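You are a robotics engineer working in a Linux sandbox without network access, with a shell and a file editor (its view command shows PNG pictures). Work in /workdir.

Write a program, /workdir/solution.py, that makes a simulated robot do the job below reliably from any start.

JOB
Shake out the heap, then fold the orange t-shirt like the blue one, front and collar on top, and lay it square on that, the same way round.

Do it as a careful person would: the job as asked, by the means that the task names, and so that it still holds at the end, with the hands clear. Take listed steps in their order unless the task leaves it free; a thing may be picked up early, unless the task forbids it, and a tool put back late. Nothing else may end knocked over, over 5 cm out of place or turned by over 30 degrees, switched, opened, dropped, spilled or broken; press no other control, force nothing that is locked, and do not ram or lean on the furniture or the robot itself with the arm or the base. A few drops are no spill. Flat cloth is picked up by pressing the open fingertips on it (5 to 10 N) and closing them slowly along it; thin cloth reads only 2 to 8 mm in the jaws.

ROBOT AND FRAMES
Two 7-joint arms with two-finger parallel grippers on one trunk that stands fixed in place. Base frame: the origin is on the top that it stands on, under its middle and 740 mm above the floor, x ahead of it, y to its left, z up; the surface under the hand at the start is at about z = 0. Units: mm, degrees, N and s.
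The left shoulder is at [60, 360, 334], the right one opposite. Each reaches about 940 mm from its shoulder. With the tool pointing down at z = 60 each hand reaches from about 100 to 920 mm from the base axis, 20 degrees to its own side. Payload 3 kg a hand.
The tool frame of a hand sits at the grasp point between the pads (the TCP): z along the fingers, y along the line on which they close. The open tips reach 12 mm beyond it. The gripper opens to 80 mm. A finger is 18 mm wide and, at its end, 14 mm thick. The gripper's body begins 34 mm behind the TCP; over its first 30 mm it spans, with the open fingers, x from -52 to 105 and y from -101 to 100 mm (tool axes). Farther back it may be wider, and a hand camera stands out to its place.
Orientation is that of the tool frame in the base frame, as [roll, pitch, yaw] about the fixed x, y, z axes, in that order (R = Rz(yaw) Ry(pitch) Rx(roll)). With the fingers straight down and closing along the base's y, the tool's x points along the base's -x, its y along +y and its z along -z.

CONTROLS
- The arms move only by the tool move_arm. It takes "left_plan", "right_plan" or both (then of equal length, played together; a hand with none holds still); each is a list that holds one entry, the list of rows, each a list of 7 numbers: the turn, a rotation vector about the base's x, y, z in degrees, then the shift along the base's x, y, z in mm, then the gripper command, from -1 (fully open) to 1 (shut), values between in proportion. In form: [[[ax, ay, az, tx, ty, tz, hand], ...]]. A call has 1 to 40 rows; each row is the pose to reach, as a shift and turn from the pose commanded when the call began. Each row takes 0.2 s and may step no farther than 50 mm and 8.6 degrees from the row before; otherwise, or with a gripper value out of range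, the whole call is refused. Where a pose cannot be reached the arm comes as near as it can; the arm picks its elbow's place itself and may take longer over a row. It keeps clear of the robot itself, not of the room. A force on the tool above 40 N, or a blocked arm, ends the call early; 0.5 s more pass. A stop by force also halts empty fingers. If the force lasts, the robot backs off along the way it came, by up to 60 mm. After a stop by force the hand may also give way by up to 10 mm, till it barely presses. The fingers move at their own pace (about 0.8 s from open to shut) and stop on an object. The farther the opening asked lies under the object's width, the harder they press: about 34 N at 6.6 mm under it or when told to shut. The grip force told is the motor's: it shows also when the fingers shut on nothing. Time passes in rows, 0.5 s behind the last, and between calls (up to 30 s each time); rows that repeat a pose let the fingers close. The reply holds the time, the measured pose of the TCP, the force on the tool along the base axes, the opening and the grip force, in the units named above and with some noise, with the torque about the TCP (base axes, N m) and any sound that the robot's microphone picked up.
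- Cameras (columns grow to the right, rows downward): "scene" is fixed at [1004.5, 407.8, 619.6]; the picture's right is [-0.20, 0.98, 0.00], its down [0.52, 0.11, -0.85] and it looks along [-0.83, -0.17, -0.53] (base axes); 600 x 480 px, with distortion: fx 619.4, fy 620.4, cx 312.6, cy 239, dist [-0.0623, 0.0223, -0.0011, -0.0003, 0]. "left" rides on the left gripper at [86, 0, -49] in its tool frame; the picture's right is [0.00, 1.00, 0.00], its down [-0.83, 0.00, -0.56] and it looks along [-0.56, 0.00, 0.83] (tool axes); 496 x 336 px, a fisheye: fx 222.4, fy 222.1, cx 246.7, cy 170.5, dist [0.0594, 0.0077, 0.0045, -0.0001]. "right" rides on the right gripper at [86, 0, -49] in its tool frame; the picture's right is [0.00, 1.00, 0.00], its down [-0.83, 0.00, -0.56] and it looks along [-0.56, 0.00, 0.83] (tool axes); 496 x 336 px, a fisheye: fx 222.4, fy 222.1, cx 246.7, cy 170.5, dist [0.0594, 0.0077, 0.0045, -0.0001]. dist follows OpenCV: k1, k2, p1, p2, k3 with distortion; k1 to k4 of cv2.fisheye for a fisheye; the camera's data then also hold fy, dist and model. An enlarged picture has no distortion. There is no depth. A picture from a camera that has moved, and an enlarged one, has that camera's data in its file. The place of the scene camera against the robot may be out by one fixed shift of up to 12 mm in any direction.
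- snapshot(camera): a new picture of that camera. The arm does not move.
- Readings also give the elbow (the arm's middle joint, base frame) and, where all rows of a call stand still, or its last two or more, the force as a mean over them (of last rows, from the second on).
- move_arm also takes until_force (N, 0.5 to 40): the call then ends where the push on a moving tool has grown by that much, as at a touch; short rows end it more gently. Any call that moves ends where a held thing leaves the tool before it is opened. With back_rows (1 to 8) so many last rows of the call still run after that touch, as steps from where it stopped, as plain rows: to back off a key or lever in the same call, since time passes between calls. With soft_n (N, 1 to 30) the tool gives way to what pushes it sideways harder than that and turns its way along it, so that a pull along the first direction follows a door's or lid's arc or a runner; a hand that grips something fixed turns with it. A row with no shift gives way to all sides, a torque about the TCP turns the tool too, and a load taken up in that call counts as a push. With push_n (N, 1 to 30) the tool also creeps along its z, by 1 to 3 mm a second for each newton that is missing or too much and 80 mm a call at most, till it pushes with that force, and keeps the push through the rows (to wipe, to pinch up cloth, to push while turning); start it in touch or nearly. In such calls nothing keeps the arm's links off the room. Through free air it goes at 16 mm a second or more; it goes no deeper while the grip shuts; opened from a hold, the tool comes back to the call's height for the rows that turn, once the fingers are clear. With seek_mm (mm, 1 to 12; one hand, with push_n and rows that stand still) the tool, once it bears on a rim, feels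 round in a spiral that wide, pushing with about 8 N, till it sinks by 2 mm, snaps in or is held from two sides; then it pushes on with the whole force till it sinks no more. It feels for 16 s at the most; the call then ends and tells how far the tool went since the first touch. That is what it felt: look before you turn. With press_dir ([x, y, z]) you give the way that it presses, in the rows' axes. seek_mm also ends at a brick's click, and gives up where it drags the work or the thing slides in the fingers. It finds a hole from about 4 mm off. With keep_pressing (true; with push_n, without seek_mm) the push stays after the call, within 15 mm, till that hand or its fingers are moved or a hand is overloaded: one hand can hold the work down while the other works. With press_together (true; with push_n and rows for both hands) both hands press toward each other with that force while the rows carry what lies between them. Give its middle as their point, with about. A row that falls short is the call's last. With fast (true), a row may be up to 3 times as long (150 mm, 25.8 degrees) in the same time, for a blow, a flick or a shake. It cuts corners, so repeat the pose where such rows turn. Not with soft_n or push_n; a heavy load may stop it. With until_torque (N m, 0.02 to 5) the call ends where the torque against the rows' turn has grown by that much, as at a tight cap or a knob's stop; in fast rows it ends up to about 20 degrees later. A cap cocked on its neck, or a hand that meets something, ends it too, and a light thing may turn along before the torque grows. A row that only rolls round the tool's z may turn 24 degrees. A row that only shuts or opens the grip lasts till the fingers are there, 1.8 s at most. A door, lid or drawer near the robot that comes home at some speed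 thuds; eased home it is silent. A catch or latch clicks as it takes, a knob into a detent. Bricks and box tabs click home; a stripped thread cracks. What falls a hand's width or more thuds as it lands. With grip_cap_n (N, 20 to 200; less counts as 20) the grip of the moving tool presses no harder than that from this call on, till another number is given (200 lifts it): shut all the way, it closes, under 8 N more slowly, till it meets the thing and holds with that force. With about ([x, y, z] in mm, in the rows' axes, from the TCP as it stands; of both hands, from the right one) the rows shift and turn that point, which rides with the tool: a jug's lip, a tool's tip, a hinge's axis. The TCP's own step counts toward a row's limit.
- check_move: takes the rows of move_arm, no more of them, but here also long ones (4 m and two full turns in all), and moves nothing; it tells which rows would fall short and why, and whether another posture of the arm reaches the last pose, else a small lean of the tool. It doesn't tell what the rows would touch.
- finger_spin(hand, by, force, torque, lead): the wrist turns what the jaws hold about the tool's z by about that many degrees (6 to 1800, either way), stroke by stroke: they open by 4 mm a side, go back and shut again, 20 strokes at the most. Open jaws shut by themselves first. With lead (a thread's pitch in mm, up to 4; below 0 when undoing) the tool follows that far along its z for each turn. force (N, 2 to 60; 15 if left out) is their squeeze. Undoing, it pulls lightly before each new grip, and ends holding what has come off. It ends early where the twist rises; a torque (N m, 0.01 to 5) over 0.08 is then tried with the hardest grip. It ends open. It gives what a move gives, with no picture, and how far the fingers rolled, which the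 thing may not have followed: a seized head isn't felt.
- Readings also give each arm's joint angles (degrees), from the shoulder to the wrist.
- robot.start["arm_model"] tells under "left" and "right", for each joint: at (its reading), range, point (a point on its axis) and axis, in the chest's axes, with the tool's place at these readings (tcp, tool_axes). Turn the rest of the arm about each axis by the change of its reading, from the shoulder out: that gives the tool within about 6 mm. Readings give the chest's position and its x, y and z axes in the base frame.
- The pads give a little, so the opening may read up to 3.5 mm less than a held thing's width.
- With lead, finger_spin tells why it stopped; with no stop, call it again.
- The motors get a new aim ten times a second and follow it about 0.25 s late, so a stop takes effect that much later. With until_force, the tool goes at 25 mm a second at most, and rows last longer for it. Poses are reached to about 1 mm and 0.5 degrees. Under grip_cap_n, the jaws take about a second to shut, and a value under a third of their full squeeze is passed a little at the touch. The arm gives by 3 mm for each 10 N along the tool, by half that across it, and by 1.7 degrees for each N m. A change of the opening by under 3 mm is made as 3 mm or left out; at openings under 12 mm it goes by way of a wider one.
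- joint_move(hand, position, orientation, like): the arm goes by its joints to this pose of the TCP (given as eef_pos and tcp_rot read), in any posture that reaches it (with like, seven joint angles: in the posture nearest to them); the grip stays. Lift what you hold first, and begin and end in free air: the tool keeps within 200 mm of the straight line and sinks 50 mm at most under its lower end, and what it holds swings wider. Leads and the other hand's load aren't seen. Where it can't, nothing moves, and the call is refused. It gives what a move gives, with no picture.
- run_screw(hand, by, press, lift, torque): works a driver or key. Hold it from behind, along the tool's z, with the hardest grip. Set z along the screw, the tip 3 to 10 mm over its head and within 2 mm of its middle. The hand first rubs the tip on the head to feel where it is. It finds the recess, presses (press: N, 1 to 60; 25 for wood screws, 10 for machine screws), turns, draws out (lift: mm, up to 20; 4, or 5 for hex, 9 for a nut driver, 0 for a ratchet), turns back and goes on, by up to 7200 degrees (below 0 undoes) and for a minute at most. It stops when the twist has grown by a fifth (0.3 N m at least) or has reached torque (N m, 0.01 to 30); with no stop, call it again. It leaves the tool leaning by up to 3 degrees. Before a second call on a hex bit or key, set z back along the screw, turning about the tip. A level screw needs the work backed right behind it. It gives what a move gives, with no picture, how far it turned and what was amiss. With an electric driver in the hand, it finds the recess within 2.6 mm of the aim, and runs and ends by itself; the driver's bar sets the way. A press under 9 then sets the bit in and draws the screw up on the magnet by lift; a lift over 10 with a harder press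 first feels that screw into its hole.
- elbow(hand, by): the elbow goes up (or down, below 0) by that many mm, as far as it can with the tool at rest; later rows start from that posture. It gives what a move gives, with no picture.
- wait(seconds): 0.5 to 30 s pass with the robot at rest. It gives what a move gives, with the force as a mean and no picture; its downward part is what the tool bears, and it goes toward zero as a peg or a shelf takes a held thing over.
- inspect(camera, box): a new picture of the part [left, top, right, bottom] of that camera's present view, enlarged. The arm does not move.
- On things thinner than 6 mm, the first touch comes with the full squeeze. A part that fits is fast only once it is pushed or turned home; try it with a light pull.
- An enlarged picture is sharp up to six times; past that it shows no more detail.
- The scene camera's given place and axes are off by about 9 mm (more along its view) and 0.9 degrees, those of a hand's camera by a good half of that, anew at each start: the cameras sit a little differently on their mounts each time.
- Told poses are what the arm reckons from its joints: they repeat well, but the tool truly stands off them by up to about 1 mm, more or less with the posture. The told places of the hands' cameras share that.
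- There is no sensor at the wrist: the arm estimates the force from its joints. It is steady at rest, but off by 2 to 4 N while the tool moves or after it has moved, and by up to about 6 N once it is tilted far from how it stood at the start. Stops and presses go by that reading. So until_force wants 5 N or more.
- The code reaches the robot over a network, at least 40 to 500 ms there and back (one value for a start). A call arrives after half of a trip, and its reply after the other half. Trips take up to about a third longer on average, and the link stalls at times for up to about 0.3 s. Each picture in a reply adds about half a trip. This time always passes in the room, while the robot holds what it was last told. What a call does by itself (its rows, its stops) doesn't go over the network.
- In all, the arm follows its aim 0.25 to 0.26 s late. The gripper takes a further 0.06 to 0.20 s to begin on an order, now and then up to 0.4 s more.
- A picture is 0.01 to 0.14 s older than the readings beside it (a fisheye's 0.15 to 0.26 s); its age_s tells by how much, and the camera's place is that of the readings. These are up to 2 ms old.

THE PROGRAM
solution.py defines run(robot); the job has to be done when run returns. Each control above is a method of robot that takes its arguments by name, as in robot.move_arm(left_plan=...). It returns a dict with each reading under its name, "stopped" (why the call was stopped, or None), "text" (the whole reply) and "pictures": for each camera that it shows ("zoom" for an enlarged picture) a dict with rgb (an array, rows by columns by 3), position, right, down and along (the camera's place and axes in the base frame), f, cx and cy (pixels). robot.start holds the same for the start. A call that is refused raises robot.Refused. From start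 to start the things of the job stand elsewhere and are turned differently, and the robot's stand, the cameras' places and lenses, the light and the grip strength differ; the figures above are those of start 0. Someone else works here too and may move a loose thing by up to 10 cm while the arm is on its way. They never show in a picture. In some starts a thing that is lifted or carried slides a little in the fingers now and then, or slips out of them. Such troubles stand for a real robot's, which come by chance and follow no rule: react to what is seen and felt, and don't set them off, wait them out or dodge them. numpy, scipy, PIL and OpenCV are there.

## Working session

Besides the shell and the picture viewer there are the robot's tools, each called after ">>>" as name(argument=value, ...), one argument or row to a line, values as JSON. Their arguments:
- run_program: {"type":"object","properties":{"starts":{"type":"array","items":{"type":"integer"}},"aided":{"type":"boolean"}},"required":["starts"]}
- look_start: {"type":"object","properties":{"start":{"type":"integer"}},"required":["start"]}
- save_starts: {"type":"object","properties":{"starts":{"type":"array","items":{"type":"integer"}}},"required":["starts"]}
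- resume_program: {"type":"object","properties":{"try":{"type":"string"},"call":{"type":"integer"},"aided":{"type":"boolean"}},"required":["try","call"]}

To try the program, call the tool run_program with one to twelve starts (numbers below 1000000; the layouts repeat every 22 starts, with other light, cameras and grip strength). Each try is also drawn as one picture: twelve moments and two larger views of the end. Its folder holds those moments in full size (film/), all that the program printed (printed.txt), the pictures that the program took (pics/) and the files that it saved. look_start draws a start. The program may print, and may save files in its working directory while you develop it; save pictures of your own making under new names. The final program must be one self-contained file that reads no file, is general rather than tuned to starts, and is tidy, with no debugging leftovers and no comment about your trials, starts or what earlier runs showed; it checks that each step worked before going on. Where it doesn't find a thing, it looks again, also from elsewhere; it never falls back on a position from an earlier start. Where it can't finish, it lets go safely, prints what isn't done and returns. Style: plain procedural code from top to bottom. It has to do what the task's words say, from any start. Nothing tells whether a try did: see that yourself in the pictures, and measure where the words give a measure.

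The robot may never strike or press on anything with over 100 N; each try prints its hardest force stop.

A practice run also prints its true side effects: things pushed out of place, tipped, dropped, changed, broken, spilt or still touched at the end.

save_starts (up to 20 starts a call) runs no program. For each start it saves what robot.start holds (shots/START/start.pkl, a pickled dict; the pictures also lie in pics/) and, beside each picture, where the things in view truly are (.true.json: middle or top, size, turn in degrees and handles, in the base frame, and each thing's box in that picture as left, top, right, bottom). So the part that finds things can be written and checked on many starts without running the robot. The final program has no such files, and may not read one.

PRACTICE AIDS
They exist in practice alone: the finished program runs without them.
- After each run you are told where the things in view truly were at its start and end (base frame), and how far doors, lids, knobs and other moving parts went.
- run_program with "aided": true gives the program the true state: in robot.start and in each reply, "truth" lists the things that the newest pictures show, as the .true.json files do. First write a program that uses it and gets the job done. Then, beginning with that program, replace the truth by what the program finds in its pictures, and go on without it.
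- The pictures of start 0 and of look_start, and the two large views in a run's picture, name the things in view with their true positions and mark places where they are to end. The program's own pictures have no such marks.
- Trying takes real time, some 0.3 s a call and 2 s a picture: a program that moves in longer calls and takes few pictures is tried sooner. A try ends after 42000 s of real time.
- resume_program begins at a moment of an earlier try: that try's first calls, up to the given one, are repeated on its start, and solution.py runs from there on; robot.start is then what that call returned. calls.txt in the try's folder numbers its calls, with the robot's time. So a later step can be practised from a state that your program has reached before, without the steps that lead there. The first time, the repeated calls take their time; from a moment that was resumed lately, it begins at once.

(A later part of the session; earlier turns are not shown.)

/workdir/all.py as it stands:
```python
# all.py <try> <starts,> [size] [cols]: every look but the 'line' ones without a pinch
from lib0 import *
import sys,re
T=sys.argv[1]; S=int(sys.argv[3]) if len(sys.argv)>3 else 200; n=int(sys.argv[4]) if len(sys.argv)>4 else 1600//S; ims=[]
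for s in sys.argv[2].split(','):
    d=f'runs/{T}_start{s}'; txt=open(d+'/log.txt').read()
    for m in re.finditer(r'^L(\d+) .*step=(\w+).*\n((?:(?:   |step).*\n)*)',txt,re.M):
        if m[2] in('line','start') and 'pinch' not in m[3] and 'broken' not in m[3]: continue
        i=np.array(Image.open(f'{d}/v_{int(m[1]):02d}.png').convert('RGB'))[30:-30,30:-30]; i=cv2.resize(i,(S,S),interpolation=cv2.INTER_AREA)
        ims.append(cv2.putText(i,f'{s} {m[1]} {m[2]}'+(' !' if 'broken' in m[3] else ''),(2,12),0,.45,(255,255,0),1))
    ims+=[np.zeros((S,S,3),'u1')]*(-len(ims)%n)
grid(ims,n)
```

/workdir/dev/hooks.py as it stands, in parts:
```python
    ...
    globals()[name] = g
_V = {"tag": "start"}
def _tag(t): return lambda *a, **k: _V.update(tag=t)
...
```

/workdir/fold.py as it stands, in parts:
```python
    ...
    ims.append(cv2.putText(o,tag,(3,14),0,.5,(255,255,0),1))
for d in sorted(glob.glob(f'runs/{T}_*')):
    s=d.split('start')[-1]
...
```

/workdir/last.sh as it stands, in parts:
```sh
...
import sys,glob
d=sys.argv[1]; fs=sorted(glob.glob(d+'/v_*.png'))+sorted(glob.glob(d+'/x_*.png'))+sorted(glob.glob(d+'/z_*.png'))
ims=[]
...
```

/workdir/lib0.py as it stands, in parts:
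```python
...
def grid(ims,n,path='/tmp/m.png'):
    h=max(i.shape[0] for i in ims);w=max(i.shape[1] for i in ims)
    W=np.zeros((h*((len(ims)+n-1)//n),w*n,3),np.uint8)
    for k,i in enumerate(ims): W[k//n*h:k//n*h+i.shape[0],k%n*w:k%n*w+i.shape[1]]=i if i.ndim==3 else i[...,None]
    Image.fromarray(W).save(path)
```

>>> run_program(
  starts=[1232,1233,1234,1235,1236,1239,1241,1242,1244,1245,1248,1250],
  aided=true,
)

```text
start 1232: the program ran to its end; ended at 272 s after 135 calls; force stops 0; side effects: none; picture: runs/067_start1232/film.png
truly, at the start (base frame, mm): orange t-shirt middle [400.0, 246.0, 33.0], its own corners (two of the hem, then the upper outer ends) [[334.0, 166.0, 3.0], [413.0, 207.0, 1.0], [496.0, 218.0, 4.0], [322.0, 308.0, 1.0]], the middle of its top edge [459.0, 328.0, 11.0], 23% lying open; folded blue t-shirt middle [537.0, -4.0, 30.0], turned 136.0 degrees; folded yellow t-shirt middle [536.0, -12.0, 10.0], turned 133.0 degrees
truly, at the end (base frame, mm): orange t-shirt middle [547.0, 6.0, 57.0], its own corners (two of the hem, then the upper outer ends) [[550.0, -71.0, 42.0], [474.0, -15.0, 48.0], [520.0, 43.0, 53.0], [486.0, -36.0, 42.0]], the middle of its top edge [463.0, -73.0, 43.0], 27% lying open; folded blue t-shirt middle [540.0, -4.0, 30.0], turned 136.0 degrees

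start 1233: the program ran to its end; ended at 429 s after 219 calls; force stops 7, the hardest at 55 N; side effects: toddler pile was pushed out of place; picture: runs/067_start1233/film.png
truly, at the start (base frame, mm): orange t-shirt middle [390.0, -398.0, 33.0], its own corners (two of the hem, then the upper outer ends) [[303.0, -340.0, 3.0], [352.0, -414.0, 1.0], [372.0, -496.0, 4.0], [444.0, -313.0, 1.0]], the middle of its top edge [478.0, -447.0, 11.0], 23% lying open; folded blue t-shirt middle [181.0, -566.0, 30.0], turned 58.0 degrees; folded yellow t-shirt middle [171.0, -570.0, 10.0], turned 56.0 degrees
truly, at the end (base frame, mm): orange t-shirt middle [216.0, -6.0, 17.0], its own corners (two of the hem, then the upper outer ends) [[325.0, 133.0, 6.0], [309.0, -140.0, 3.0], [172.0, -157.0, 14.0], [186.0, 143.0, 15.0]], the middle of its top edge [233.0, -29.0, 6.0], 45% lying open; folded blue t-shirt middle [280.0, -467.0, 23.0], turned 94.0 degrees

start 1234: the program ran to its end; ended at 510 s after 206 calls; force stops 0; side effects: none; picture: runs/067_start1234/film.png
truly, at the start (base frame, mm): orange t-shirt middle [556.0, -365.0, 33.0], its own corners (two of the hem, then the upper outer ends) [[458.0, -330.0, 3.0], [523.0, -391.0, 1.0], [562.0, -465.0, 4.0], [587.0, -270.0, 1.0]], the middle of its top edge [653.0, -393.0, 11.0], 23% lying open; folded blue t-shirt middle [311.0, -499.0, 30.0], turned 44.0 degrees; folded yellow t-shirt middle [303.0, -498.0, 10.0], turned 41.0 degrees
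truly, at the end (base frame, mm): orange t-shirt middle [338.0, -501.0, 55.0], its own corners (two of the hem, then the upper outer ends) [[235.0, -459.0, 50.0], [325.0, -409.0, 57.0], [302.0, -484.0, 63.0], [308.0, -457.0, 48.0]], the middle of its top edge [273.0, -428.0, 46.0], 27% lying open; folded blue t-shirt middle [321.0, -495.0, 30.0], turned 45.0 degrees

start 1235: the program ran to its end; ended at 46 s after 22 calls; force stops 0; side effects: toddler pile was pushed out of place; picture: runs/067_start1235/film.png
truly, at the start (base frame, mm): orange t-shirt middle [188.0, 156.0, 33.0], its own corners (two of the hem, then the upper outer ends) [[152.0, 58.0, 3.0], [213.0, 123.0, 1.0], [288.0, 161.0, 4.0], [93.0, 189.0, 1.0]], the middle of its top edge [216.0, 253.0, 11.0], 23% lying open; folded blue t-shirt middle [394.0, 11.0, 30.0], turned 151.0 degrees; folded yellow t-shirt middle [398.0, 2.0, 10.0], turned 148.0 degrees
truly, at the end (base frame, mm): orange t-shirt middle [195.0, 154.0, 27.0], its own corners (two of the hem, then the upper outer ends) [[152.0, 58.0, 3.0], [216.0, 122.0, 1.0], [290.0, 162.0, 4.0], [93.0, 189.0, 1.0]], the middle of its top edge [215.0, 253.0, 10.0], 24% lying open; folded blue t-shirt middle [459.0, -22.0, 30.0], turned 153.0 degrees; folded yellow t-shirt middle [460.0, -31.0, 10.0], turned 152.0 degrees

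start 1236: the program ran to its end; ended at 281 s after 137 calls; force stops 0; side effects: none; picture: runs/067_start1236/film.png
truly, at the start (base frame, mm): orange t-shirt middle [446.0, 289.0, 33.0], its own corners (two of the hem, then the upper outer ends) [[402.0, 195.0, 3.0], [469.0, 254.0, 1.0], [546.0, 286.0, 4.0], [354.0, 329.0, 1.0]], the middle of its top edge [483.0, 383.0, 11.0], 23% lying open; folded blue t-shirt middle [629.0, 104.0, 30.0], turned 130.0 degrees; folded yellow t-shirt middle [628.0, 97.0, 10.0], turned 128.0 degrees
truly, at the end (base frame, mm): orange t-shirt middle [646.0, 107.0, 56.0], its own corners (two of the hem, then the upper outer ends) [[616.0, 20.0, 50.0], [560.0, 88.0, 58.0], [653.0, 67.0, 66.0], [615.0, 96.0, 64.0]], the middle of its top edge [587.0, 36.0, 43.0], 26% lying open; folded blue t-shirt middle [629.0, 104.0, 30.0], turned 130.0 degrees

start 1239: the program ran to its end; ended at 40 s after 23 calls; force stops 0; side effects: toddler pile was pushed out of place; picture: runs/067_start1239/film.png
truly, at the start (base frame, mm): orange t-shirt middle [332.0, 256.0, 33.0], its own corners (two of the hem, then the upper outer ends) [[314.0, 153.0, 3.0], [362.0, 228.0, 1.0], [429.0, 279.0, 4.0], [232.0, 271.0, 1.0]], the middle of its top edge [342.0, 357.0, 11.0], 23% lying open; folded blue t-shirt middle [431.0, -3.0, 30.0], turned 133.0 degrees; folded yellow t-shirt middle [431.0, -10.0, 10.0], turned 131.0 degrees
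truly, at the end (base frame, mm): orange t-shirt middle [332.0, 256.0, 33.0], its own corners (two of the hem, then the upper outer ends) [[314.0, 153.0, 3.0], [362.0, 228.0, 1.0], [429.0, 279.0, 4.0], [232.0, 271.0, 1.0]], the middle of its top edge [342.0, 357.0, 11.0], 23% lying open; folded yellow t-shirt middle [477.0, 33.0, 10.0], turned 133.0 degrees; folded blue t-shirt middle [478.0, 41.0, 30.0], turned 136.0 degrees

start 1241: the program ran to its end; ended at 41 s after 23 calls; force stops 0; side effects: toddler pile was pushed out of place; picture: runs/067_start1241/film.png
truly, at the start (base frame, mm): orange t-shirt middle [316.0, 286.0, 33.0], its own corners (two of the hem, then the upper outer ends) [[266.0, 194.0, 3.0], [336.0, 249.0, 1.0], [416.0, 276.0, 4.0], [227.0, 332.0, 1.0]], the middle of its top edge [358.0, 377.0, 11.0], 23% lying open; folded blue t-shirt middle [419.0, 40.0, 30.0], turned 118.0 degrees; folded yellow t-shirt middle [419.0, 35.0, 10.0], turned 115.0 degrees
truly, at the end (base frame, mm): orange t-shirt middle [316.0, 286.0, 33.0], its own corners (two of the hem, then the upper outer ends) [[266.0, 194.0, 3.0], [336.0, 249.0, 1.0], [416.0, 276.0, 4.0], [227.0, 332.0, 1.0]], the middle of its top edge [358.0, 377.0, 11.0], 23% lying open; folded yellow t-shirt middle [517.0, 88.0, 10.0], turned 129.0 degrees; folded blue t-shirt middle [516.0, 95.0, 30.0], turned 131.0 degrees; sewing board middle [298.0, -115.0, -157.0], turned -135.0 degrees; brick play board middle [298.0, -115.0, -271.0], turned -135.0 degrees

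start 1242: the program ran to its end; ended at 42 s after 22 calls; force stops 0; side effects: toddler pile was pushed out of place; picture: runs/067_start1242/film.png
truly, at the start (base frame, mm): orange t-shirt middle [363.0, 434.0, 33.0], its own corners (two of the hem, then the upper outer ends) [[416.0, 344.0, 3.0], [404.0, 433.0, 1.0], [422.0, 515.0, 4.0], [277.0, 381.0, 1.0]], the middle of its top edge [305.0, 517.0, 11.0], 23% lying open; folded blue t-shirt middle [584.0, 299.0, 30.0], turned 175.0 degrees; folded yellow t-shirt middle [589.0, 294.0, 10.0], turned 172.0 degrees
truly, at the end (base frame, mm): orange t-shirt middle [363.0, 434.0, 33.0], its own corners (two of the hem, then the upper outer ends) [[416.0, 344.0, 3.0], [404.0, 433.0, 1.0], [422.0, 515.0, 4.0], [277.0, 381.0, 1.0]], the middle of its top edge [305.0, 517.0, 11.0], 23% lying open; folded blue t-shirt middle [540.0, 178.0, 30.0], turned 152.0 degrees; folded yellow t-shirt middle [541.0, 179.0, 10.0], turned 150.0 degrees

start 1244: the program ran to its end; ended at 42 s after 22 calls; force stops 0; side effects: toddler pile was pushed out of place; toddler pile is still touched; picture: runs/067_start1244/film.png
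truly, at the start (base frame, mm): orange t-shirt middle [284.0, 293.0, 33.0], its own corners (two of the hem, then the upper outer ends) [[216.0, 214.0, 3.0], [296.0, 253.0, 1.0], [380.0, 263.0, 4.0], [207.0, 356.0, 1.0]], the middle of its top edge [345.0, 374.0, 11.0], 23% lying open; folded blue t-shirt middle [415.0, 55.0, 30.0], turned 143.0 degrees; folded yellow t-shirt middle [418.0, 45.0, 10.0], turned 140.0 degrees
truly, at the end (base frame, mm): orange t-shirt middle [284.0, 293.0, 33.0], its own corners (two of the hem, then the upper outer ends) [[216.0, 214.0, 3.0], [296.0, 253.0, 1.0], [380.0, 263.0, 4.0], [207.0, 356.0, 1.0]], the middle of its top edge [345.0, 374.0, 11.0], 23% lying open; folded yellow t-shirt middle [507.0, 144.0, 10.0], turned 141.0 degrees; folded blue t-shirt middle [503.0, 152.0, 30.0], turned 144.0 degrees; sewing board middle [298.0, -114.0, -157.0], turned -135.0 degrees; brick play board middle [298.0, -114.0, -271.0], turned -135.0 degrees

start 1245: the program ran to its end; ended at 285 s after 137 calls; force stops 0; side effects: none; picture: runs/067_start1245/film.png
truly, at the start (base frame, mm): orange t-shirt middle [413.0, 271.0, 33.0], its own corners (two of the hem, then the upper outer ends) [[374.0, 175.0, 3.0], [437.0, 238.0, 1.0], [513.0, 273.0, 4.0], [320.0, 307.0, 1.0]], the middle of its top edge [445.0, 367.0, 11.0], 23% lying open; folded blue t-shirt middle [573.0, 39.0, 30.0], turned 124.0 degrees; folded yellow t-shirt middle [573.0, 33.0, 10.0], turned 121.0 degrees
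truly, at the end (base frame, mm): orange t-shirt middle [585.0, 49.0, 55.0], its own corners (two of the hem, then the upper outer ends) [[573.0, -42.0, 45.0], [514.0, 50.0, 55.0], [561.0, 0.0, 60.0], [577.0, 47.0, 52.0]], the middle of its top edge [493.0, -15.0, 42.0], 30% lying open; folded blue t-shirt middle [575.0, 38.0, 30.0], turned 124.0 degrees

start 1248: the program ran to its end; ended at 419 s after 193 calls; force stops 0; side effects: none; picture: runs/067_start1248/film.png
truly, at the start (base frame, mm): orange t-shirt middle [477.0, 292.0, 33.0], its own corners (two of the hem, then the upper outer ends) [[452.0, 191.0, 3.0], [505.0, 262.0, 1.0], [576.0, 308.0, 4.0], [379.0, 315.0, 1.0]], the middle of its top edge [495.0, 392.0, 11.0], 23% lying open; folded blue t-shirt middle [607.0, 86.0, 30.0], turned 120.0 degrees; folded yellow t-shirt middle [606.0, 80.0, 10.0], turned 118.0 degrees
truly, at the end (base frame, mm): orange t-shirt middle [603.0, 86.0, 54.0], its own corners (two of the hem, then the upper outer ends) [[569.0, 22.0, 43.0], [536.0, 86.0, 50.0], [554.0, 47.0, 55.0], [545.0, 34.0, 44.0]], the middle of its top edge [516.0, 28.0, 32.0], 29% lying open; folded blue t-shirt middle [608.0, 86.0, 30.0], turned 120.0 degrees

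start 1250: the program ran to its end; ended at 464 s after 214 calls; force stops 0; side effects: toddler tee is still touched; picture: runs/067_start1250/film.png
truly, at the start (base frame, mm): orange t-shirt middle [422.0, 274.0, 33.0], its own corners (two of the hem, then the upper outer ends) [[389.0, 176.0, 3.0], [448.0, 242.0, 1.0], [522.0, 283.0, 4.0], [326.0, 304.0, 1.0]], the middle of its top edge [447.0, 372.0, 11.0], 23% lying open; folded blue t-shirt middle [594.0, 64.0, 30.0], turned 136.0 degrees; folded yellow t-shirt middle [594.0, 56.0, 10.0], turned 134.0 degrees
truly, at the end (base frame, mm): orange t-shirt middle [304.0, 6.0, 30.0], its own corners (two of the hem, then the upper outer ends) [[381.0, 161.0, 10.0], [410.0, -112.0, 15.0], [276.0, -139.0, 147.0], [318.0, 166.0, 12.0]], the middle of its top edge [295.0, 10.0, 5.0], 41% lying open; folded blue t-shirt middle [594.0, 64.0, 30.0], turned 136.0 degrees; folded yellow t-shirt middle [594.0, 56.0, 10.0], turned 134.0 degrees
```

```bash
cd /workdir; tail -15 runs/067_start1235/log.txt; grep -E "folded|broken|pushed|Not done|^end|Trace|NOROOM|time limit" runs/067_*/log.txt | cut -c15-250
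```

```text
  File "solution.py", line 830, in push_pile
    go({h: way[2:]}, 12, may_stop=True, anyway=True)
    ~~^^^^^^^^^^^^^^^^^^^^^^^^^^^^^^^^^^^^^^^^^^^^^^
  File "solution.py", line 1568, in go
    try: return _go(*a, **k)
                ~~~^^^^^^^^^
  File "solution.py", line 1428, in g
    if after: after(r, *a, **k)
              ~~~~~^^^^^^^^^^^^
  File "solution.py", line 1481, in _after_go
    h = list(ways)[0]; _V["tries"].append(f"[z{R[h+'_eef_pos'][2]} F{R[h+'_wrist_force'][2]:.0f}{' STOP' if R['stopped'] else ''}" if k else f"{R[h+'_opening']}{' STOP' if R['stopped'] else ''}]")
                       ~~^^^^^^^^^
KeyError: 'tries'

end t=45 c=22 real=84
1232/log.txt:L10 t=270 c=134 real=1206 step=folded mid (541,-7) area 32 print 3775 whole True held []
1232/log.txt:   folded OK size (208,181) fill 0.85 jut [4, 13, 1, 7] at (-3,8)@-1 8
1232/log.txt:The orange t-shirt lies folded on the blue one.
1232/log.txt:end t=270 c=135 real=1207
1233/log.txt:step broken off: a hand fell short
1233/log.txt:step broken off: a hand fell short
1233/log.txt:step broken off: a hand fell short
1233/log.txt:   pushed t=299 c=147 goal (492,-277)@-179 thought (279,-462)@-179 l[460, 570, 340, -50, 0, 0] op 34.2 r[332, -504, 443, -30, 25, -12] op 79.9
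1233/log.txt:L14 t=306 c=151 real=1206 step=pushed mid (245,4) area 54 print 312 whole True held []
1233/log.txt:   pushed t=321 c=159 goal (492,-277)@-179 thought (280,-463)@-178 l[460, 570, 340, -50, 0, 0] op 34.2 r[334, -518, 442, -30, 23, -12] op 79.9
1233/log.txt:L15 t=328 c=163 real=1224 step=pushed mid (245,3) area 54 print 188 whole True held []
1233/log.txt:   pushed t=342 c=171 goal (492,-277)@-178 thought (280,-465)@-177 l[460, 570, 341, -50, 0, 0] op 34.2 r[335, -520, 442, -30, 23, -12] op 79.9
1233/log.txt:L16 t=350 c=175 real=1242 step=pushed mid (245,4) area 55 print 294 whole True held []
1233/log.txt:   pushed t=364 c=183 goal (492,-277)@-177 thought (281,-466)@-177 l[460, 570, 340, -50, 0, 0] op 34.2 r[334, -521, 442, -30, 23, -12] op 79.9
1233/log.txt:L17 t=371 c=187 real=1257 step=pushed mid (245,4) area 55 print 281 whole True held []
1233/log.txt:   pushed t=385 c=195 goal (492,-277)@-177 thought (281,-466)@-177 l[460, 570, 340, -50, 0, 0] op 34.2 r[335, -521, 443, -30, 23, -12] op 79.9
1233/log.txt:L18 t=393 c=199 real=1274 step=pushed mid (245,4) area 54 print 256 whole True held []
1233/log.txt:   pushed t=406 c=207 goal (492,-277)@-177 thought (281,-466)@-177 l[460, 571, 341, -50, 0, 0] op 34.2 r[336, -521, 443, -30, 23, -12] op 79.9
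1233/log.txt:L19 t=414 c=211 real=1290 step=pushed mid (245,4) area 54 print 281 whole True held []
1233/log.txt:   pushed t=428 c=219 goal (492,-277)@-177 thought (282,-468)@-176 l[460, 570, 340, -50, 0, 0] op 34.2 r[336, -523, 442, -30, 21, -11] op 79.9
1233/log.txt:time limit
1233/log.txt:end t=428 c=219 real=1302
1234/log.txt:   pushed t=164 c=67 goal (559,-207)@134 thought (435,-344)@131 l[460, 570, 340, -50, 0, 0] op 33.8 r[469, -296, 443, 45, 15, 15] op 80.0
1234/log.txt:L6 t=169 c=70 real=720 step=pushed mid (369,-27) area 58 print 0 whole True held []
1234/log.txt:   pushed t=190 c=77 goal (559,-207)@130 thought (567,-210)@128 l[460, 570, 340, -50, 0, 0] op 33.8 r[602, -164, 442, 45, 15, 16] op 80.0
1234/log.txt:L7 t=194 c=80 real=749 step=pushed mid (368,-26) area 58 print 0 whole True held []
1234/log.txt:L15 t=473 c=189 real=1973 step=folded mid (578,-211) area 30 print 4056 whole True held []
1234/log.txt:   folded OK size (193,174) fill 0.89 jut [7, 6, 3, 6] at (-12,-6)@-3 17
1234/log.txt:   pushed t=487 c=194 goal (315,-496)@134 thought (440,-351)@134 l[460, 571, 340, -50, 0, 0] op 30.4 r[547, -249, 140, 44, 16, 15] op 79.8
1234/log.txt:L16 t=489 c=197 real=2035 step=pushed mid (446,-334) area 30 print 4044 whole True held []
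1234/log.txt:   folded OK size (200,172) fill 0.88 jut [7, 2, 7, 8] at (7,-19)@3 23
1234/log.txt:   pushed t=504 c=202 goal (315,-496)@134 thought (315,-496)@134 l[460, 571, 340, -50, 0, 0] op 30.4 r[422, -394, 140, 44, 16, 15] op 79.8
1234/log.txt:L17 t=507 c=205 real=2093 step=pushed mid (335,-494) area 30 print 3931 whole True held []
1234/log.txt:   folded OK size (196,172) fill 0.89 jut [5, 4, 5, 6] at (-15,-17)@1 19
1234/log.txt:The orange t-shirt lies folded on the blue one.
1234/log.txt:end t=507 c=206 real=2094
1235/log.txt:end t=45 c=22 real=84
1236/log.txt:L10 t=280 c=136 real=1251 step=folded mid (643,102) area 29 print 3544 whole True held []
1236/log.txt:   folded OK size (187,175) fill 0.89 jut [8, 5, 4, 2] at (-14,16)@9 31
1236/log.txt:time limit
1236/log.txt:end t=280 c=137 real=1252
1239/log.txt:end t=40 c=23 real=48
1241/log.txt:end t=41 c=23 real=52
1242/log.txt:end t=42 c=22 real=49
1244/log.txt:end t=42 c=22 real=48
1245/log.txt:L10 t=283 c=136 real=1347 step=folded mid (575,43) area 34 print 4412 whole True held []
1245/log.txt:   folded OK size (206,186) fill 0.88 jut [7, 2, 3, 7] at (-5,-2)@5 13
1245/log.txt:The orange t-shirt lies folded on the blue one.
1245/log.txt:end t=283 c=137 real=1348
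1248/log.txt:L15 t=417 c=192 real=1969 step=folded mid (596,84) area 32 print 3850 whole True held []
1248/log.txt:   folded NO size (201,194) fill 0.83 jut [6, 13, 3, 12] at (4,-1)@3 8
1248/log.txt:The orange t-shirt lies folded on the blue one.
1248/log.txt:end t=417 c=193 real=1970
1250/log.txt:step broken off: the left hand holds no cloth
1250/log.txt:time limit
1250/log.txt:end t=464 c=214 real=3175
```

```bash
cd /workdir; sed -i 's/^_V = {"tag": "start"}/_V = {"tag": "start", "tries": []}/' dev/hooks.py; cat > zv.py <<'EOF'
# zv.py <try> [size] [cols] [all]: zooms of the finished packets
import sys,glob,cv2,numpy as np
from lib0 import grid
T=sys.argv[1]; S=int(sys.argv[2]) if len(sys.argv)>2 else 330; IM=[]
for d in sorted(glob.glob(f'runs/{T}_*')):
    fs=sorted(glob.glob(d+'/z_*.png'))
    for f in fs if len(sys.argv)>4 else fs[-1:]:
        im=cv2.resize(cv2.imread(f)[...,::-1],(S,S),interpolation=cv2.INTER_AREA); im=np.clip(im*(235/np.percentile(im,99.5)),0,255).astype('u1')
        IM.append(cv2.putText(im,d.split('start')[-1]+' '+f[-6:-4],(3,14),0,.5,(255,255,255),1))
grid(IM,int(sys.argv[3]) if len(sys.argv)>3 else 5)
EOF
python3 zv.py 067 400 3; grep -A1 -E "folded (OK|NO)" runs/067_*/log.txt | grep true | cut -c15-330; grep -E "hang" runs/067_*/log.txt | cut -c15-200
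```

```text
1232/log.txt-   true [[[39, 55, 42], [51, -39, 48], [-23, -45, 53], [58, -16, 42], [100, -7, 43], [-15, 0, 57]]] [([[-98, 62, 69], [-91, -73, 68], [103, -55, 56], [80, 98, 47]], 88.0, 0.27)] [([540.0, -4.0, 30.0], 136.0)] (537,-5)@-133
1234/log.txt-   true [[[84, 38, 50], [56, -62, 57], [19, 8, 64], [34, -15, 48], [79, -11, 47], [-19, -7, 55]]] [([[-104, -78, 63], [60, -91, 61], [80, 70, 47], [-94, 70, 56]], 80.0, 0.27)] [([566.0, -210.0, 30.0], 38.0)] (565,-207)@128
1234/log.txt-   true [[[103, 33, 50], [77, -67, 57], [38, 0, 63], [54, -22, 48], [99, -16, 46], [2, -15, 55]]] [([[-76, 60, 56], [-83, -89, 63], [82, -97, 61], [98, 65, 47]], 80.0, 0.26)] [([432.0, -335.0, 30.0], 46.0)] (440,-351)@134
1234/log.txt-   true [[[82, 32, 50], [56, -68, 57], [18, 1, 63], [33, -22, 48], [78, -17, 46], [-19, -14, 55]]] [([[-96, 61, 56], [-105, -87, 63], [60, -98, 61], [78, 64, 47]], 80.0, 0.27)] [([321.0, -495.0, 30.0], 45.0)] (315,-496)@134
1236/log.txt-   true [[[59, 60, 50], [59, -28, 58], [1, 48, 66], [12, 1, 64], [72, 29, 43], [-19, 12, 56]]] [([[-104, 67, 62], [-86, -81, 59], [77, -55, 57], [53, 110, 42]], 88.0, 0.26)] [([629.0, 104.0, 30.0], 130.0)] (623,104)@-140
1245/log.txt-   true [[[44, 69, 45], [42, -40, 55], [30, 27, 60], [-9, -3, 52], [95, 2, 42], [-17, 0, 55]]] [([[-93, -81, 62], [88, -83, 46], [68, 95, 47], [-101, 73, 60]], 78.0, 0.3)] [([575.0, 38.0, 30.0], 124.0)] (571,40)@-146
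1248/log.txt-   true [[[62, 39, 43], [59, -33, 50], [63, 10, 55], [77, 17, 44], [105, 8, 32], [1, 1, 54]]] [([[-86, -75, 59], [81, -92, 41], [80, 95, 44], [-90, 66, 62]], 81.0, 0.29)] [([608.0, 86.0, 30.0], 120.0)] (603,87)@-150
1232/log.txt:   hang [[[-34, 47, 109], [-41, -33, 102], [-19, -43, 193], [-14, -9, 101], [11, -13, 51], [-8, -3, 175]]]
1234/log.txt:   hang [[[-21, 39, 75], [-13, -42, 84], [12, 13, 141], [-15, -7, 125], [16, 8, 70], [-3, -1, 173]]]
1236/log.txt:   hang [[[-18, 43, 79], [-14, -28, 75], [7, 39, 156], [8, -6, 150], [-1, 16, 66], [-5, 7, 171]]]
1245/log.txt:   hang [[[-34, 65, 113], [-29, -36, 104], [7, 22, 138], [-16, -3, 168], [0, 2, 57], [-5, -1, 177]]]
1248/log.txt:   hang [[[-21, 32, 81], [-19, -35, 96], [14, 11, 111], [-6, 4, 90], [3, 11, 45], [-3, 0, 162]]]
```

View /tmp/m.png

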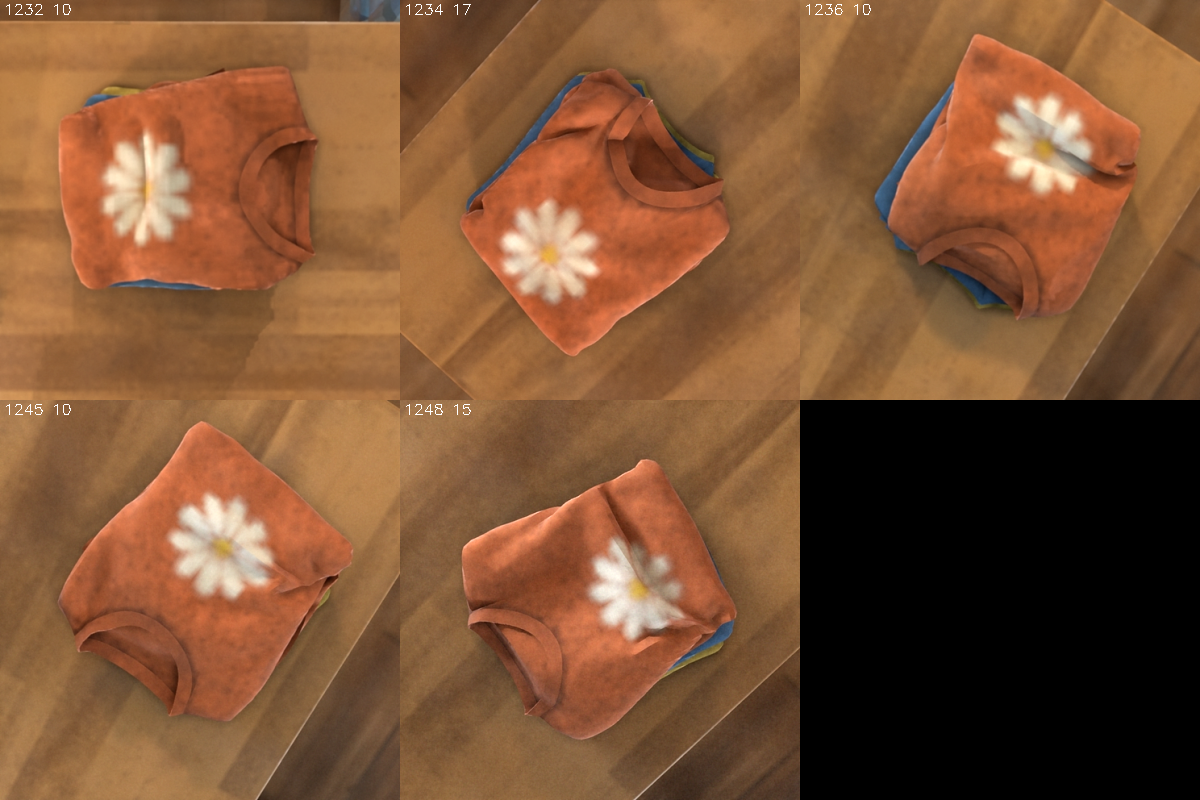

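```bash
cd /workdir; python3 - <<'EOF'
import glob,cv2,numpy as np
from lib0 import grid
IM=[]
for tag in ('hang','done'):
  for s in (1232,1234,1236,1245,1248):
    f=glob.glob(f'runs/067_start{s}/x_*{tag}.png')[0]; im=cv2.imread(f)[...,::-1]; h,w=im.shape[:2]; im=im[h//8:-h//8,w//8:-w//8]
    IM.append(cv2.resize(im,(340,340),interpolation=cv2.INTER_AREA))
for s,n in ((1232,9),(1234,14),(1236,9),(1245,9),(1248,14)):
    IM.append(cv2.resize(cv2.imread(f'runs/067_start{s}/v_{n:02d}.png')[90:310,90:310,::-1],(340,340)))
grid(IM,5)
EOF
for s in 1232 1234 1236 1245 1248; do grep -B4 -A1 "   hang" runs/067_start$s/log.txt | grep -E "pinch|release|widths|pile" | cut -c1-330; done
```

```text
   widths [[93, 79, 83, 86, 70, 0, 0, 0, 0, 0, 0], [85, 87, 78, 77, 69, 0, 0, 0, 0, 0, 0]] [[[-23, -28, 61], [-24, 25, 67], [-114, 47, 31], [-60, 19, 59], [-1, 15, 47], [-103, 6, 39]]]
   pinch t=256 c=122 l[396, 85, 18, -93, -5, 13] op 4.6 r[388, -48, 18, 87, -7, -10] op 4.2 [z21.4 F0 [z18.6 F-0 [z21.3 F1 [z18.3 F1
   release t=264 c=128 l[536, 94, 69, -43, -9, 9] op 4.4 r[635, 0, 69, 137, 7, -7] op 4.0
   pinch t=448 c=177 l[351, 157, 18, -57, -10, 5] op 8.2 r[427, 42, 18, 123, 0, -12] op 7.0 [z21.2 F-0 [z19.3 F6 [z21.3 F-0 [z19.4 F3
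   release t=462 c=183 l[664, -220, 66, -142, -8, 21] op 7.4 r[552, -306, 66, 38, -8, -6] op 6.7
   pile (628,105)@-140 [([629.0, 104.0, 30.0], 130.0)]
   widths [[91, 95, 97, 96, 0, 0, 0, 0, 0, 0, 0], [98, 93, 86, 85, 0, 0, 0, 0, 0, 0, 0]] [[[7, -20, 44], [3, 32, 43], [-94, -31, 47], [-91, 8, 54], [-4, 3, 42], [-94, -2, 39]]]
   pinch t=265 c=124 l[476, 140, 17, -77, -8, 8] op 6.7 r[508, 5, 17, 103, -4, -11] op 8.1 [z21.0 F2 [z19.1 F4 [z20.6 F2 [z18.9 F6
   pile (623,104)@-140 [([629.0, 104.0, 30.0], 130.0), ([628.0, 97.0, 10.0], 128.0)]
   pile (573,41)@-145 [([573.0, 39.0, 30.0], 124.0)]
   widths [[95, 93, 90, 88, 59, 0, 0, 0, 0, 0, 0], [96, 103, 99, 93, 34, 0, 0, 0, 0, 0, 0]] [[[-14, -60, 71], [-22, 31, 65], [-78, -27, 51], [-99, -14, 62], [-2, 3, 44], [-97, -4, 41]]]
   pinch t=268 c=124 l[434, 91, 17, -91, -6, 6] op 6.8 r[433, -47, 18, 89, -6, -10] op 6.3 [z20.9 F1 [z19.1 F6 [z21.4 F2 [z19.4 F5
   release t=276 c=130 l[590, 137, 70, -56, -3, 5] op 6.6 r[668, 20, 70, 124, 6, -8] op 6.1
   release t=368 c=165 l[544, 127, 81, -78, -2, 10] op 3.9 r[572, 1, 81, 102, 2, -10] op 3.6
   widths [[88, 89, 88, 87, 0, 0, 0, 0, 0, 0, 0], [95, 88, 82, 80, 0, 0, 0, 0, 0, 0, 0]] [[[-5, 2, 60], [-18, 21, 57], [-66, -23, 47], [-43, 6, 59], [6, -4, 49], [-92, -1, 41]]]
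   pinch t=400 c=180 l[451, 114, 17, -75, -8, 8] op 6.4 r[487, -20, 17, 105, -3, -11] op 3.7 [z20.8 F1 [z17.8 F5 [z21.7 F1 [z18.8 F0 [z21.1 F1 [z18.2 F-1
   release t=408 c=186 l[627, 181, 70, -60, -5, 9] op 6.2 r[697, 59, 70, 120, 5, -9] op 3.6
```

View /tmp/m.png

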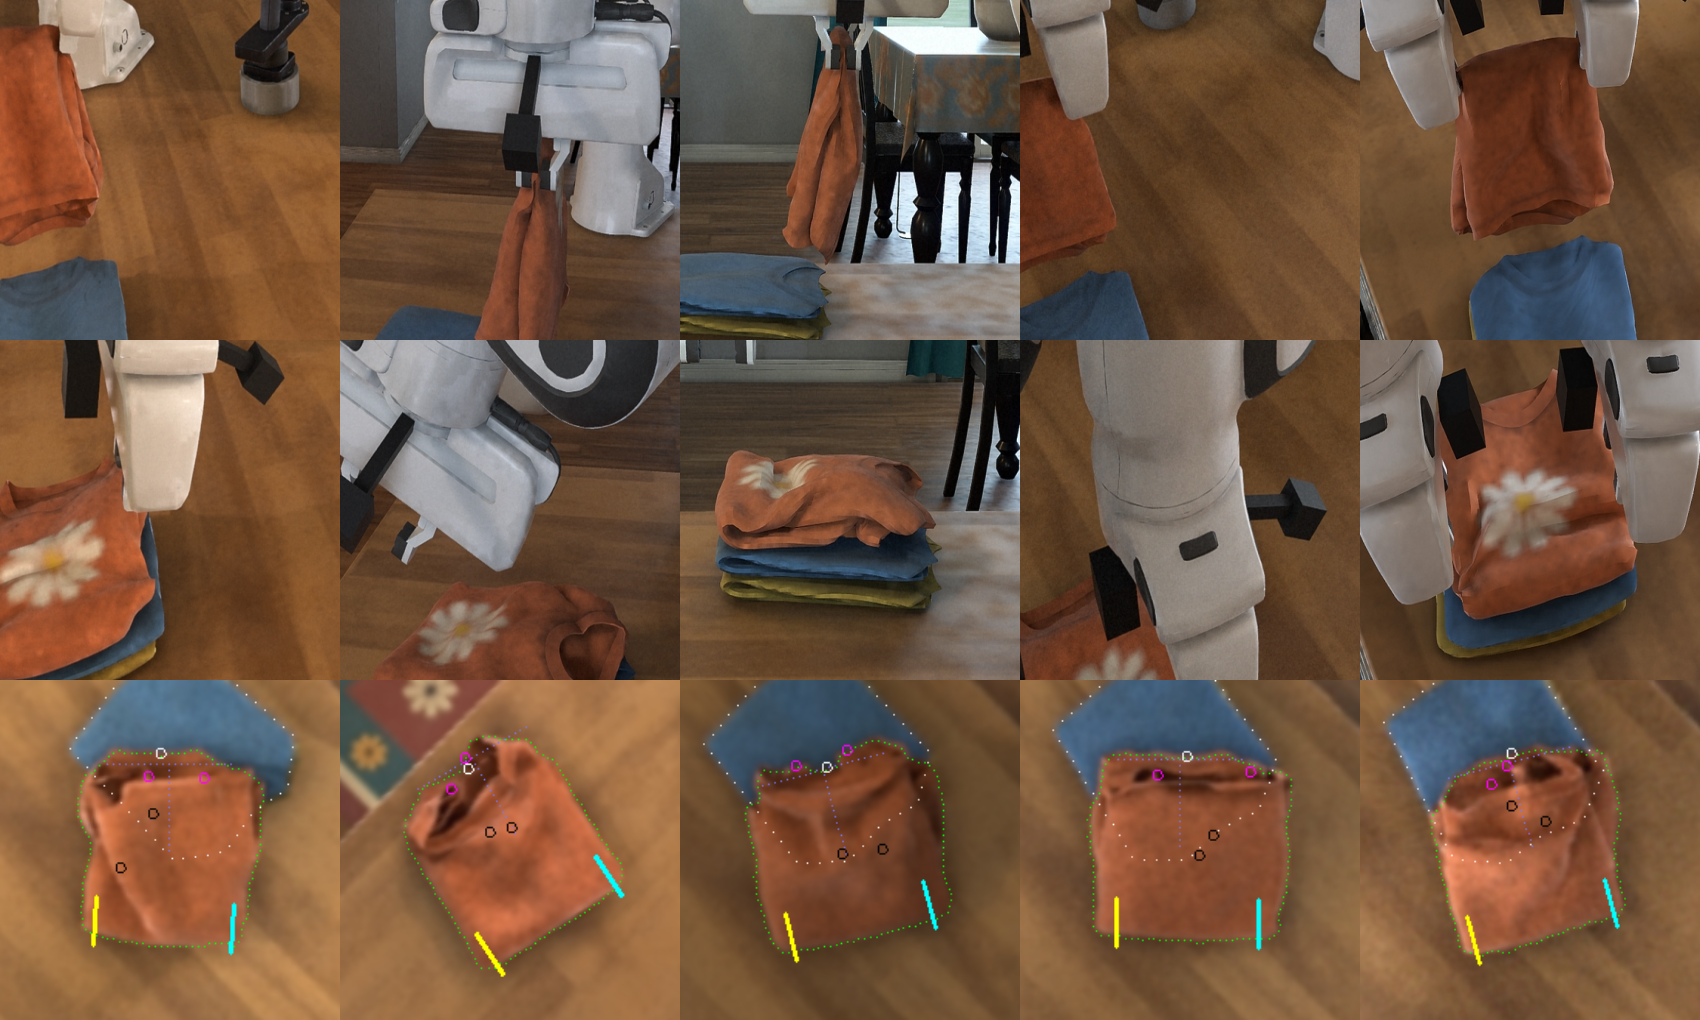

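```bash
cd /workdir; cut -c1-260 runs/067_start1233/log.txt | sed -n '1,200p' | grep -vE "^   fit" | tail -62 | head -48; python3 all.py 067 1233,1250 230
```

```text
   elbow off right 229 [163.0, -626.0, 231.0, 131.0, -5.0, -22.0, 34.0] [-134.8, -48.8, 59.2, 155.8, 42.5, 85.6, 118.8]
L6 t=131 c=68 real=543 step=tipsX mid (227,-21) area 57 print 0 whole True held []
   flat hem
   TEXT w 15 (row 15: joint 1, 7 at its end (1 is at the shoulder); short by 3.0 mm and 4.0 degrees) right joints allow a turn about the tool's z of: [0.0, -330.0] chest position: [0.1, 0.1, 334.0] chest axes: [[1.0, 0.0001, 0.0], [-0.0001, 1.0, 0.0], [0.0, 0.
step broken off: a hand fell short
   recover t=144 c=71 l[460, 570, 340, -50, 0, 0] op 34.0 r[114, -675, 111, 129, -13, -18] op 79.6 ['[z15.3 F2', '[z14.8 F4']
   elbow off right 261 [164.0, -626.0, 231.0, 128.0, -3.0, -22.0, 34.0] [-137.5, -54.1, 62.3, 155.3, 44.8, 88.7, 119.0]
L7 t=156 c=78 real=562 step=tipsX mid (227,-21) area 57 print 0 whole True held []
   flat hem
   TEXT w 20 (row 20: joint 2, 7 at its end (1 is at the shoulder); short by 1.0 mm and 3.0 degrees) right joints allow a turn about the tool's z of: [0.0, -330.0] chest position: [0.1, 0.1, 334.0] chest axes: [[1.0, 0.0, 0.0], [0.0, 1.0, 0.0], [0.0, 0.0, 1.0]
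step broken off: a hand fell short
   recover t=171 c=81 l[460, 570, 340, -50, 0, 0] op 34.0 r[114, -676, 100, 94, -18, -29] op 79.9 ['[z15.3 F2', '[z14.8 F4']
   elbow off right 478 [114.0, -676.0, 100.0, 94.0, -18.0, -29.0, 34.0] [0.4, 98.6, -88.6, 143.1, 82.2, 127.6, 118.5]
   wrist off right [114.0, -676.0, 100.0, 94.0, -18.0, -29.0, 34.0] [0.4, 98.6, -88.6, 143.1, 82.2, 127.6, 118.5]
   TEXT row 2 (row 2: joint 2, 7 at its end (1 is at the shoulder); short by 21.0 mm and 0.0 degrees) right joints allow a turn about the tool's z of: [0.0, -360.0] chest position: [0.1, 0.1, 334.0] chest axes: [[1.0, 0.0, 0.0], [0.0, 1.0, 0.0], [0.0, 0.0, 1.0
while letting go: a hand fell short
L8 t=179 c=87 real=580 step=tipsX mid (227,-20) area 57 print 0 whole True held []
   pinch t=189 c=91 r[180, 134, 16, 75, 3, 11] op 5.0 [z17.6 F1 [z16.9 F2
   laid line (277,49)@112 270 span 0 off pile 470 t=198 c=94 r[380, -200, 150, 112, 0, 0] op 5.0
   blue at (277,-461) [91.0]
L9 t=202 c=97 real=740 step=line mid (338,-85) area 26 print 0 whole False held ['right']
   pinch t=220 c=104 l[260, 1, 15, -75, 0, 0] op 4.1 [z16.1 F1 [z15.2 F0
   laid line (315,-128)@-82 270 span 0 off pile 348 t=230 c=107 l[280, 140, 150, -82, 2, -1] op 4.1
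   pile (279,-448)@-179 []
L10 t=233 c=110 real=877 step=line mid (305,6) area 46 print 1256 whole True held ['left']
   pinch t=244 c=114 r[301, -179, 15, 90, 0, 0] op 4.0 [z16.3 F4 [z16.3 F5
   laid tips (335,0)@0 150 span 355 off pile 369 t=252 c=117 l[185, 128, 155, -90, 17, -6] op 4.0 r[185, -128, 155, 90, 17, 6] op 3.8
L11 t=252 c=120 real=999 step=held area 20 print 0 [[[-154, 146, 146], [-38, 58, 6], [-152, -141, 149], [-13, 85, 1], [-115, -126, 4], [-116, 1, 48]]]
   pinch t=265 c=126 l[313, 81, 15, -120, 0, 0] op 3.4 [z15.8 F1 [z15.7 F-0
   laid tips (335,0)@0 150 span 355 off pile 369 t=273 c=129 l[185, 128, 155, -90, 17, -6] op 3.2 r[185, -128, 155, 90, 17, 6] op 3.7
L12 t=273 c=132 real=1150 step=held area 34 print 19 [[[-11, 134, 7], [-27, -140, 2], [-152, -141, 149], [-154, 136, 143], [-109, -28, 26], [-121, -2, 51]]]
L13 t=285 c=139 real=1189 step=tips mid (245,3) area 55 print 256 whole True held []
   flat hem
   pile (279,-462)@-179 [([277.0, -461.0, 23.0], 91.0)]
   pushed t=299 c=147 goal (492,-277)@-179 thought (279,-462)@-179 l[460, 570, 340, -50, 0, 0] op 34.2 r[332, -504, 443, -30, 25, -12] op 79.9
   pile (279,-462)@-179 [([277.0, -461.0, 23.0], 91.0), ([173.0, -568.0, 10.0], 56.0)]
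L14 t=306 c=151 real=1206 step=pushed mid (245,4) area 54 print 312 whole True held []
   flat hem
   pushed t=321 c=159 goal (492,-277)@-179 thought (280,-463)@-178 l[460, 570, 340, -50, 0, 0] op 34.2 r[334, -518, 442, -30, 23, -12] op 79.9
   pile (280,-463)@-178 [([277.0, -463.0, 23.0], 92.0), ([173.0, -570.0, 10.0], 56.0)]
L15 t=328 c=163 real=1224 step=pushed mid (245,3) area 54 print 188 whole True held []
   flat hem
   pushed t=342 c=171 goal (492,-277)@-178 thought (280,-465)@-177 l[460, 570, 341, -50, 0, 0] op 34.2 r[335, -520, 442, -30, 23, -12] op 79.9
   pile (280,-465)@-177 [([278.0, -465.0, 23.0], 93.0), ([174.0, -573.0, 10.0], 55.0)]
   blue at (278,-465) [93.0]
L16 t=350 c=175 real=1242 step=pushed mid (245,4) area 55 print 294 whole True held []
   flat hem
   pushed t=364 c=183 goal (492,-277)@-177 thought (281,-466)@-177 l[460, 570, 340, -50, 0, 0] op 34.2 r[334, -521, 442, -30, 23, -12] op 79.9
```

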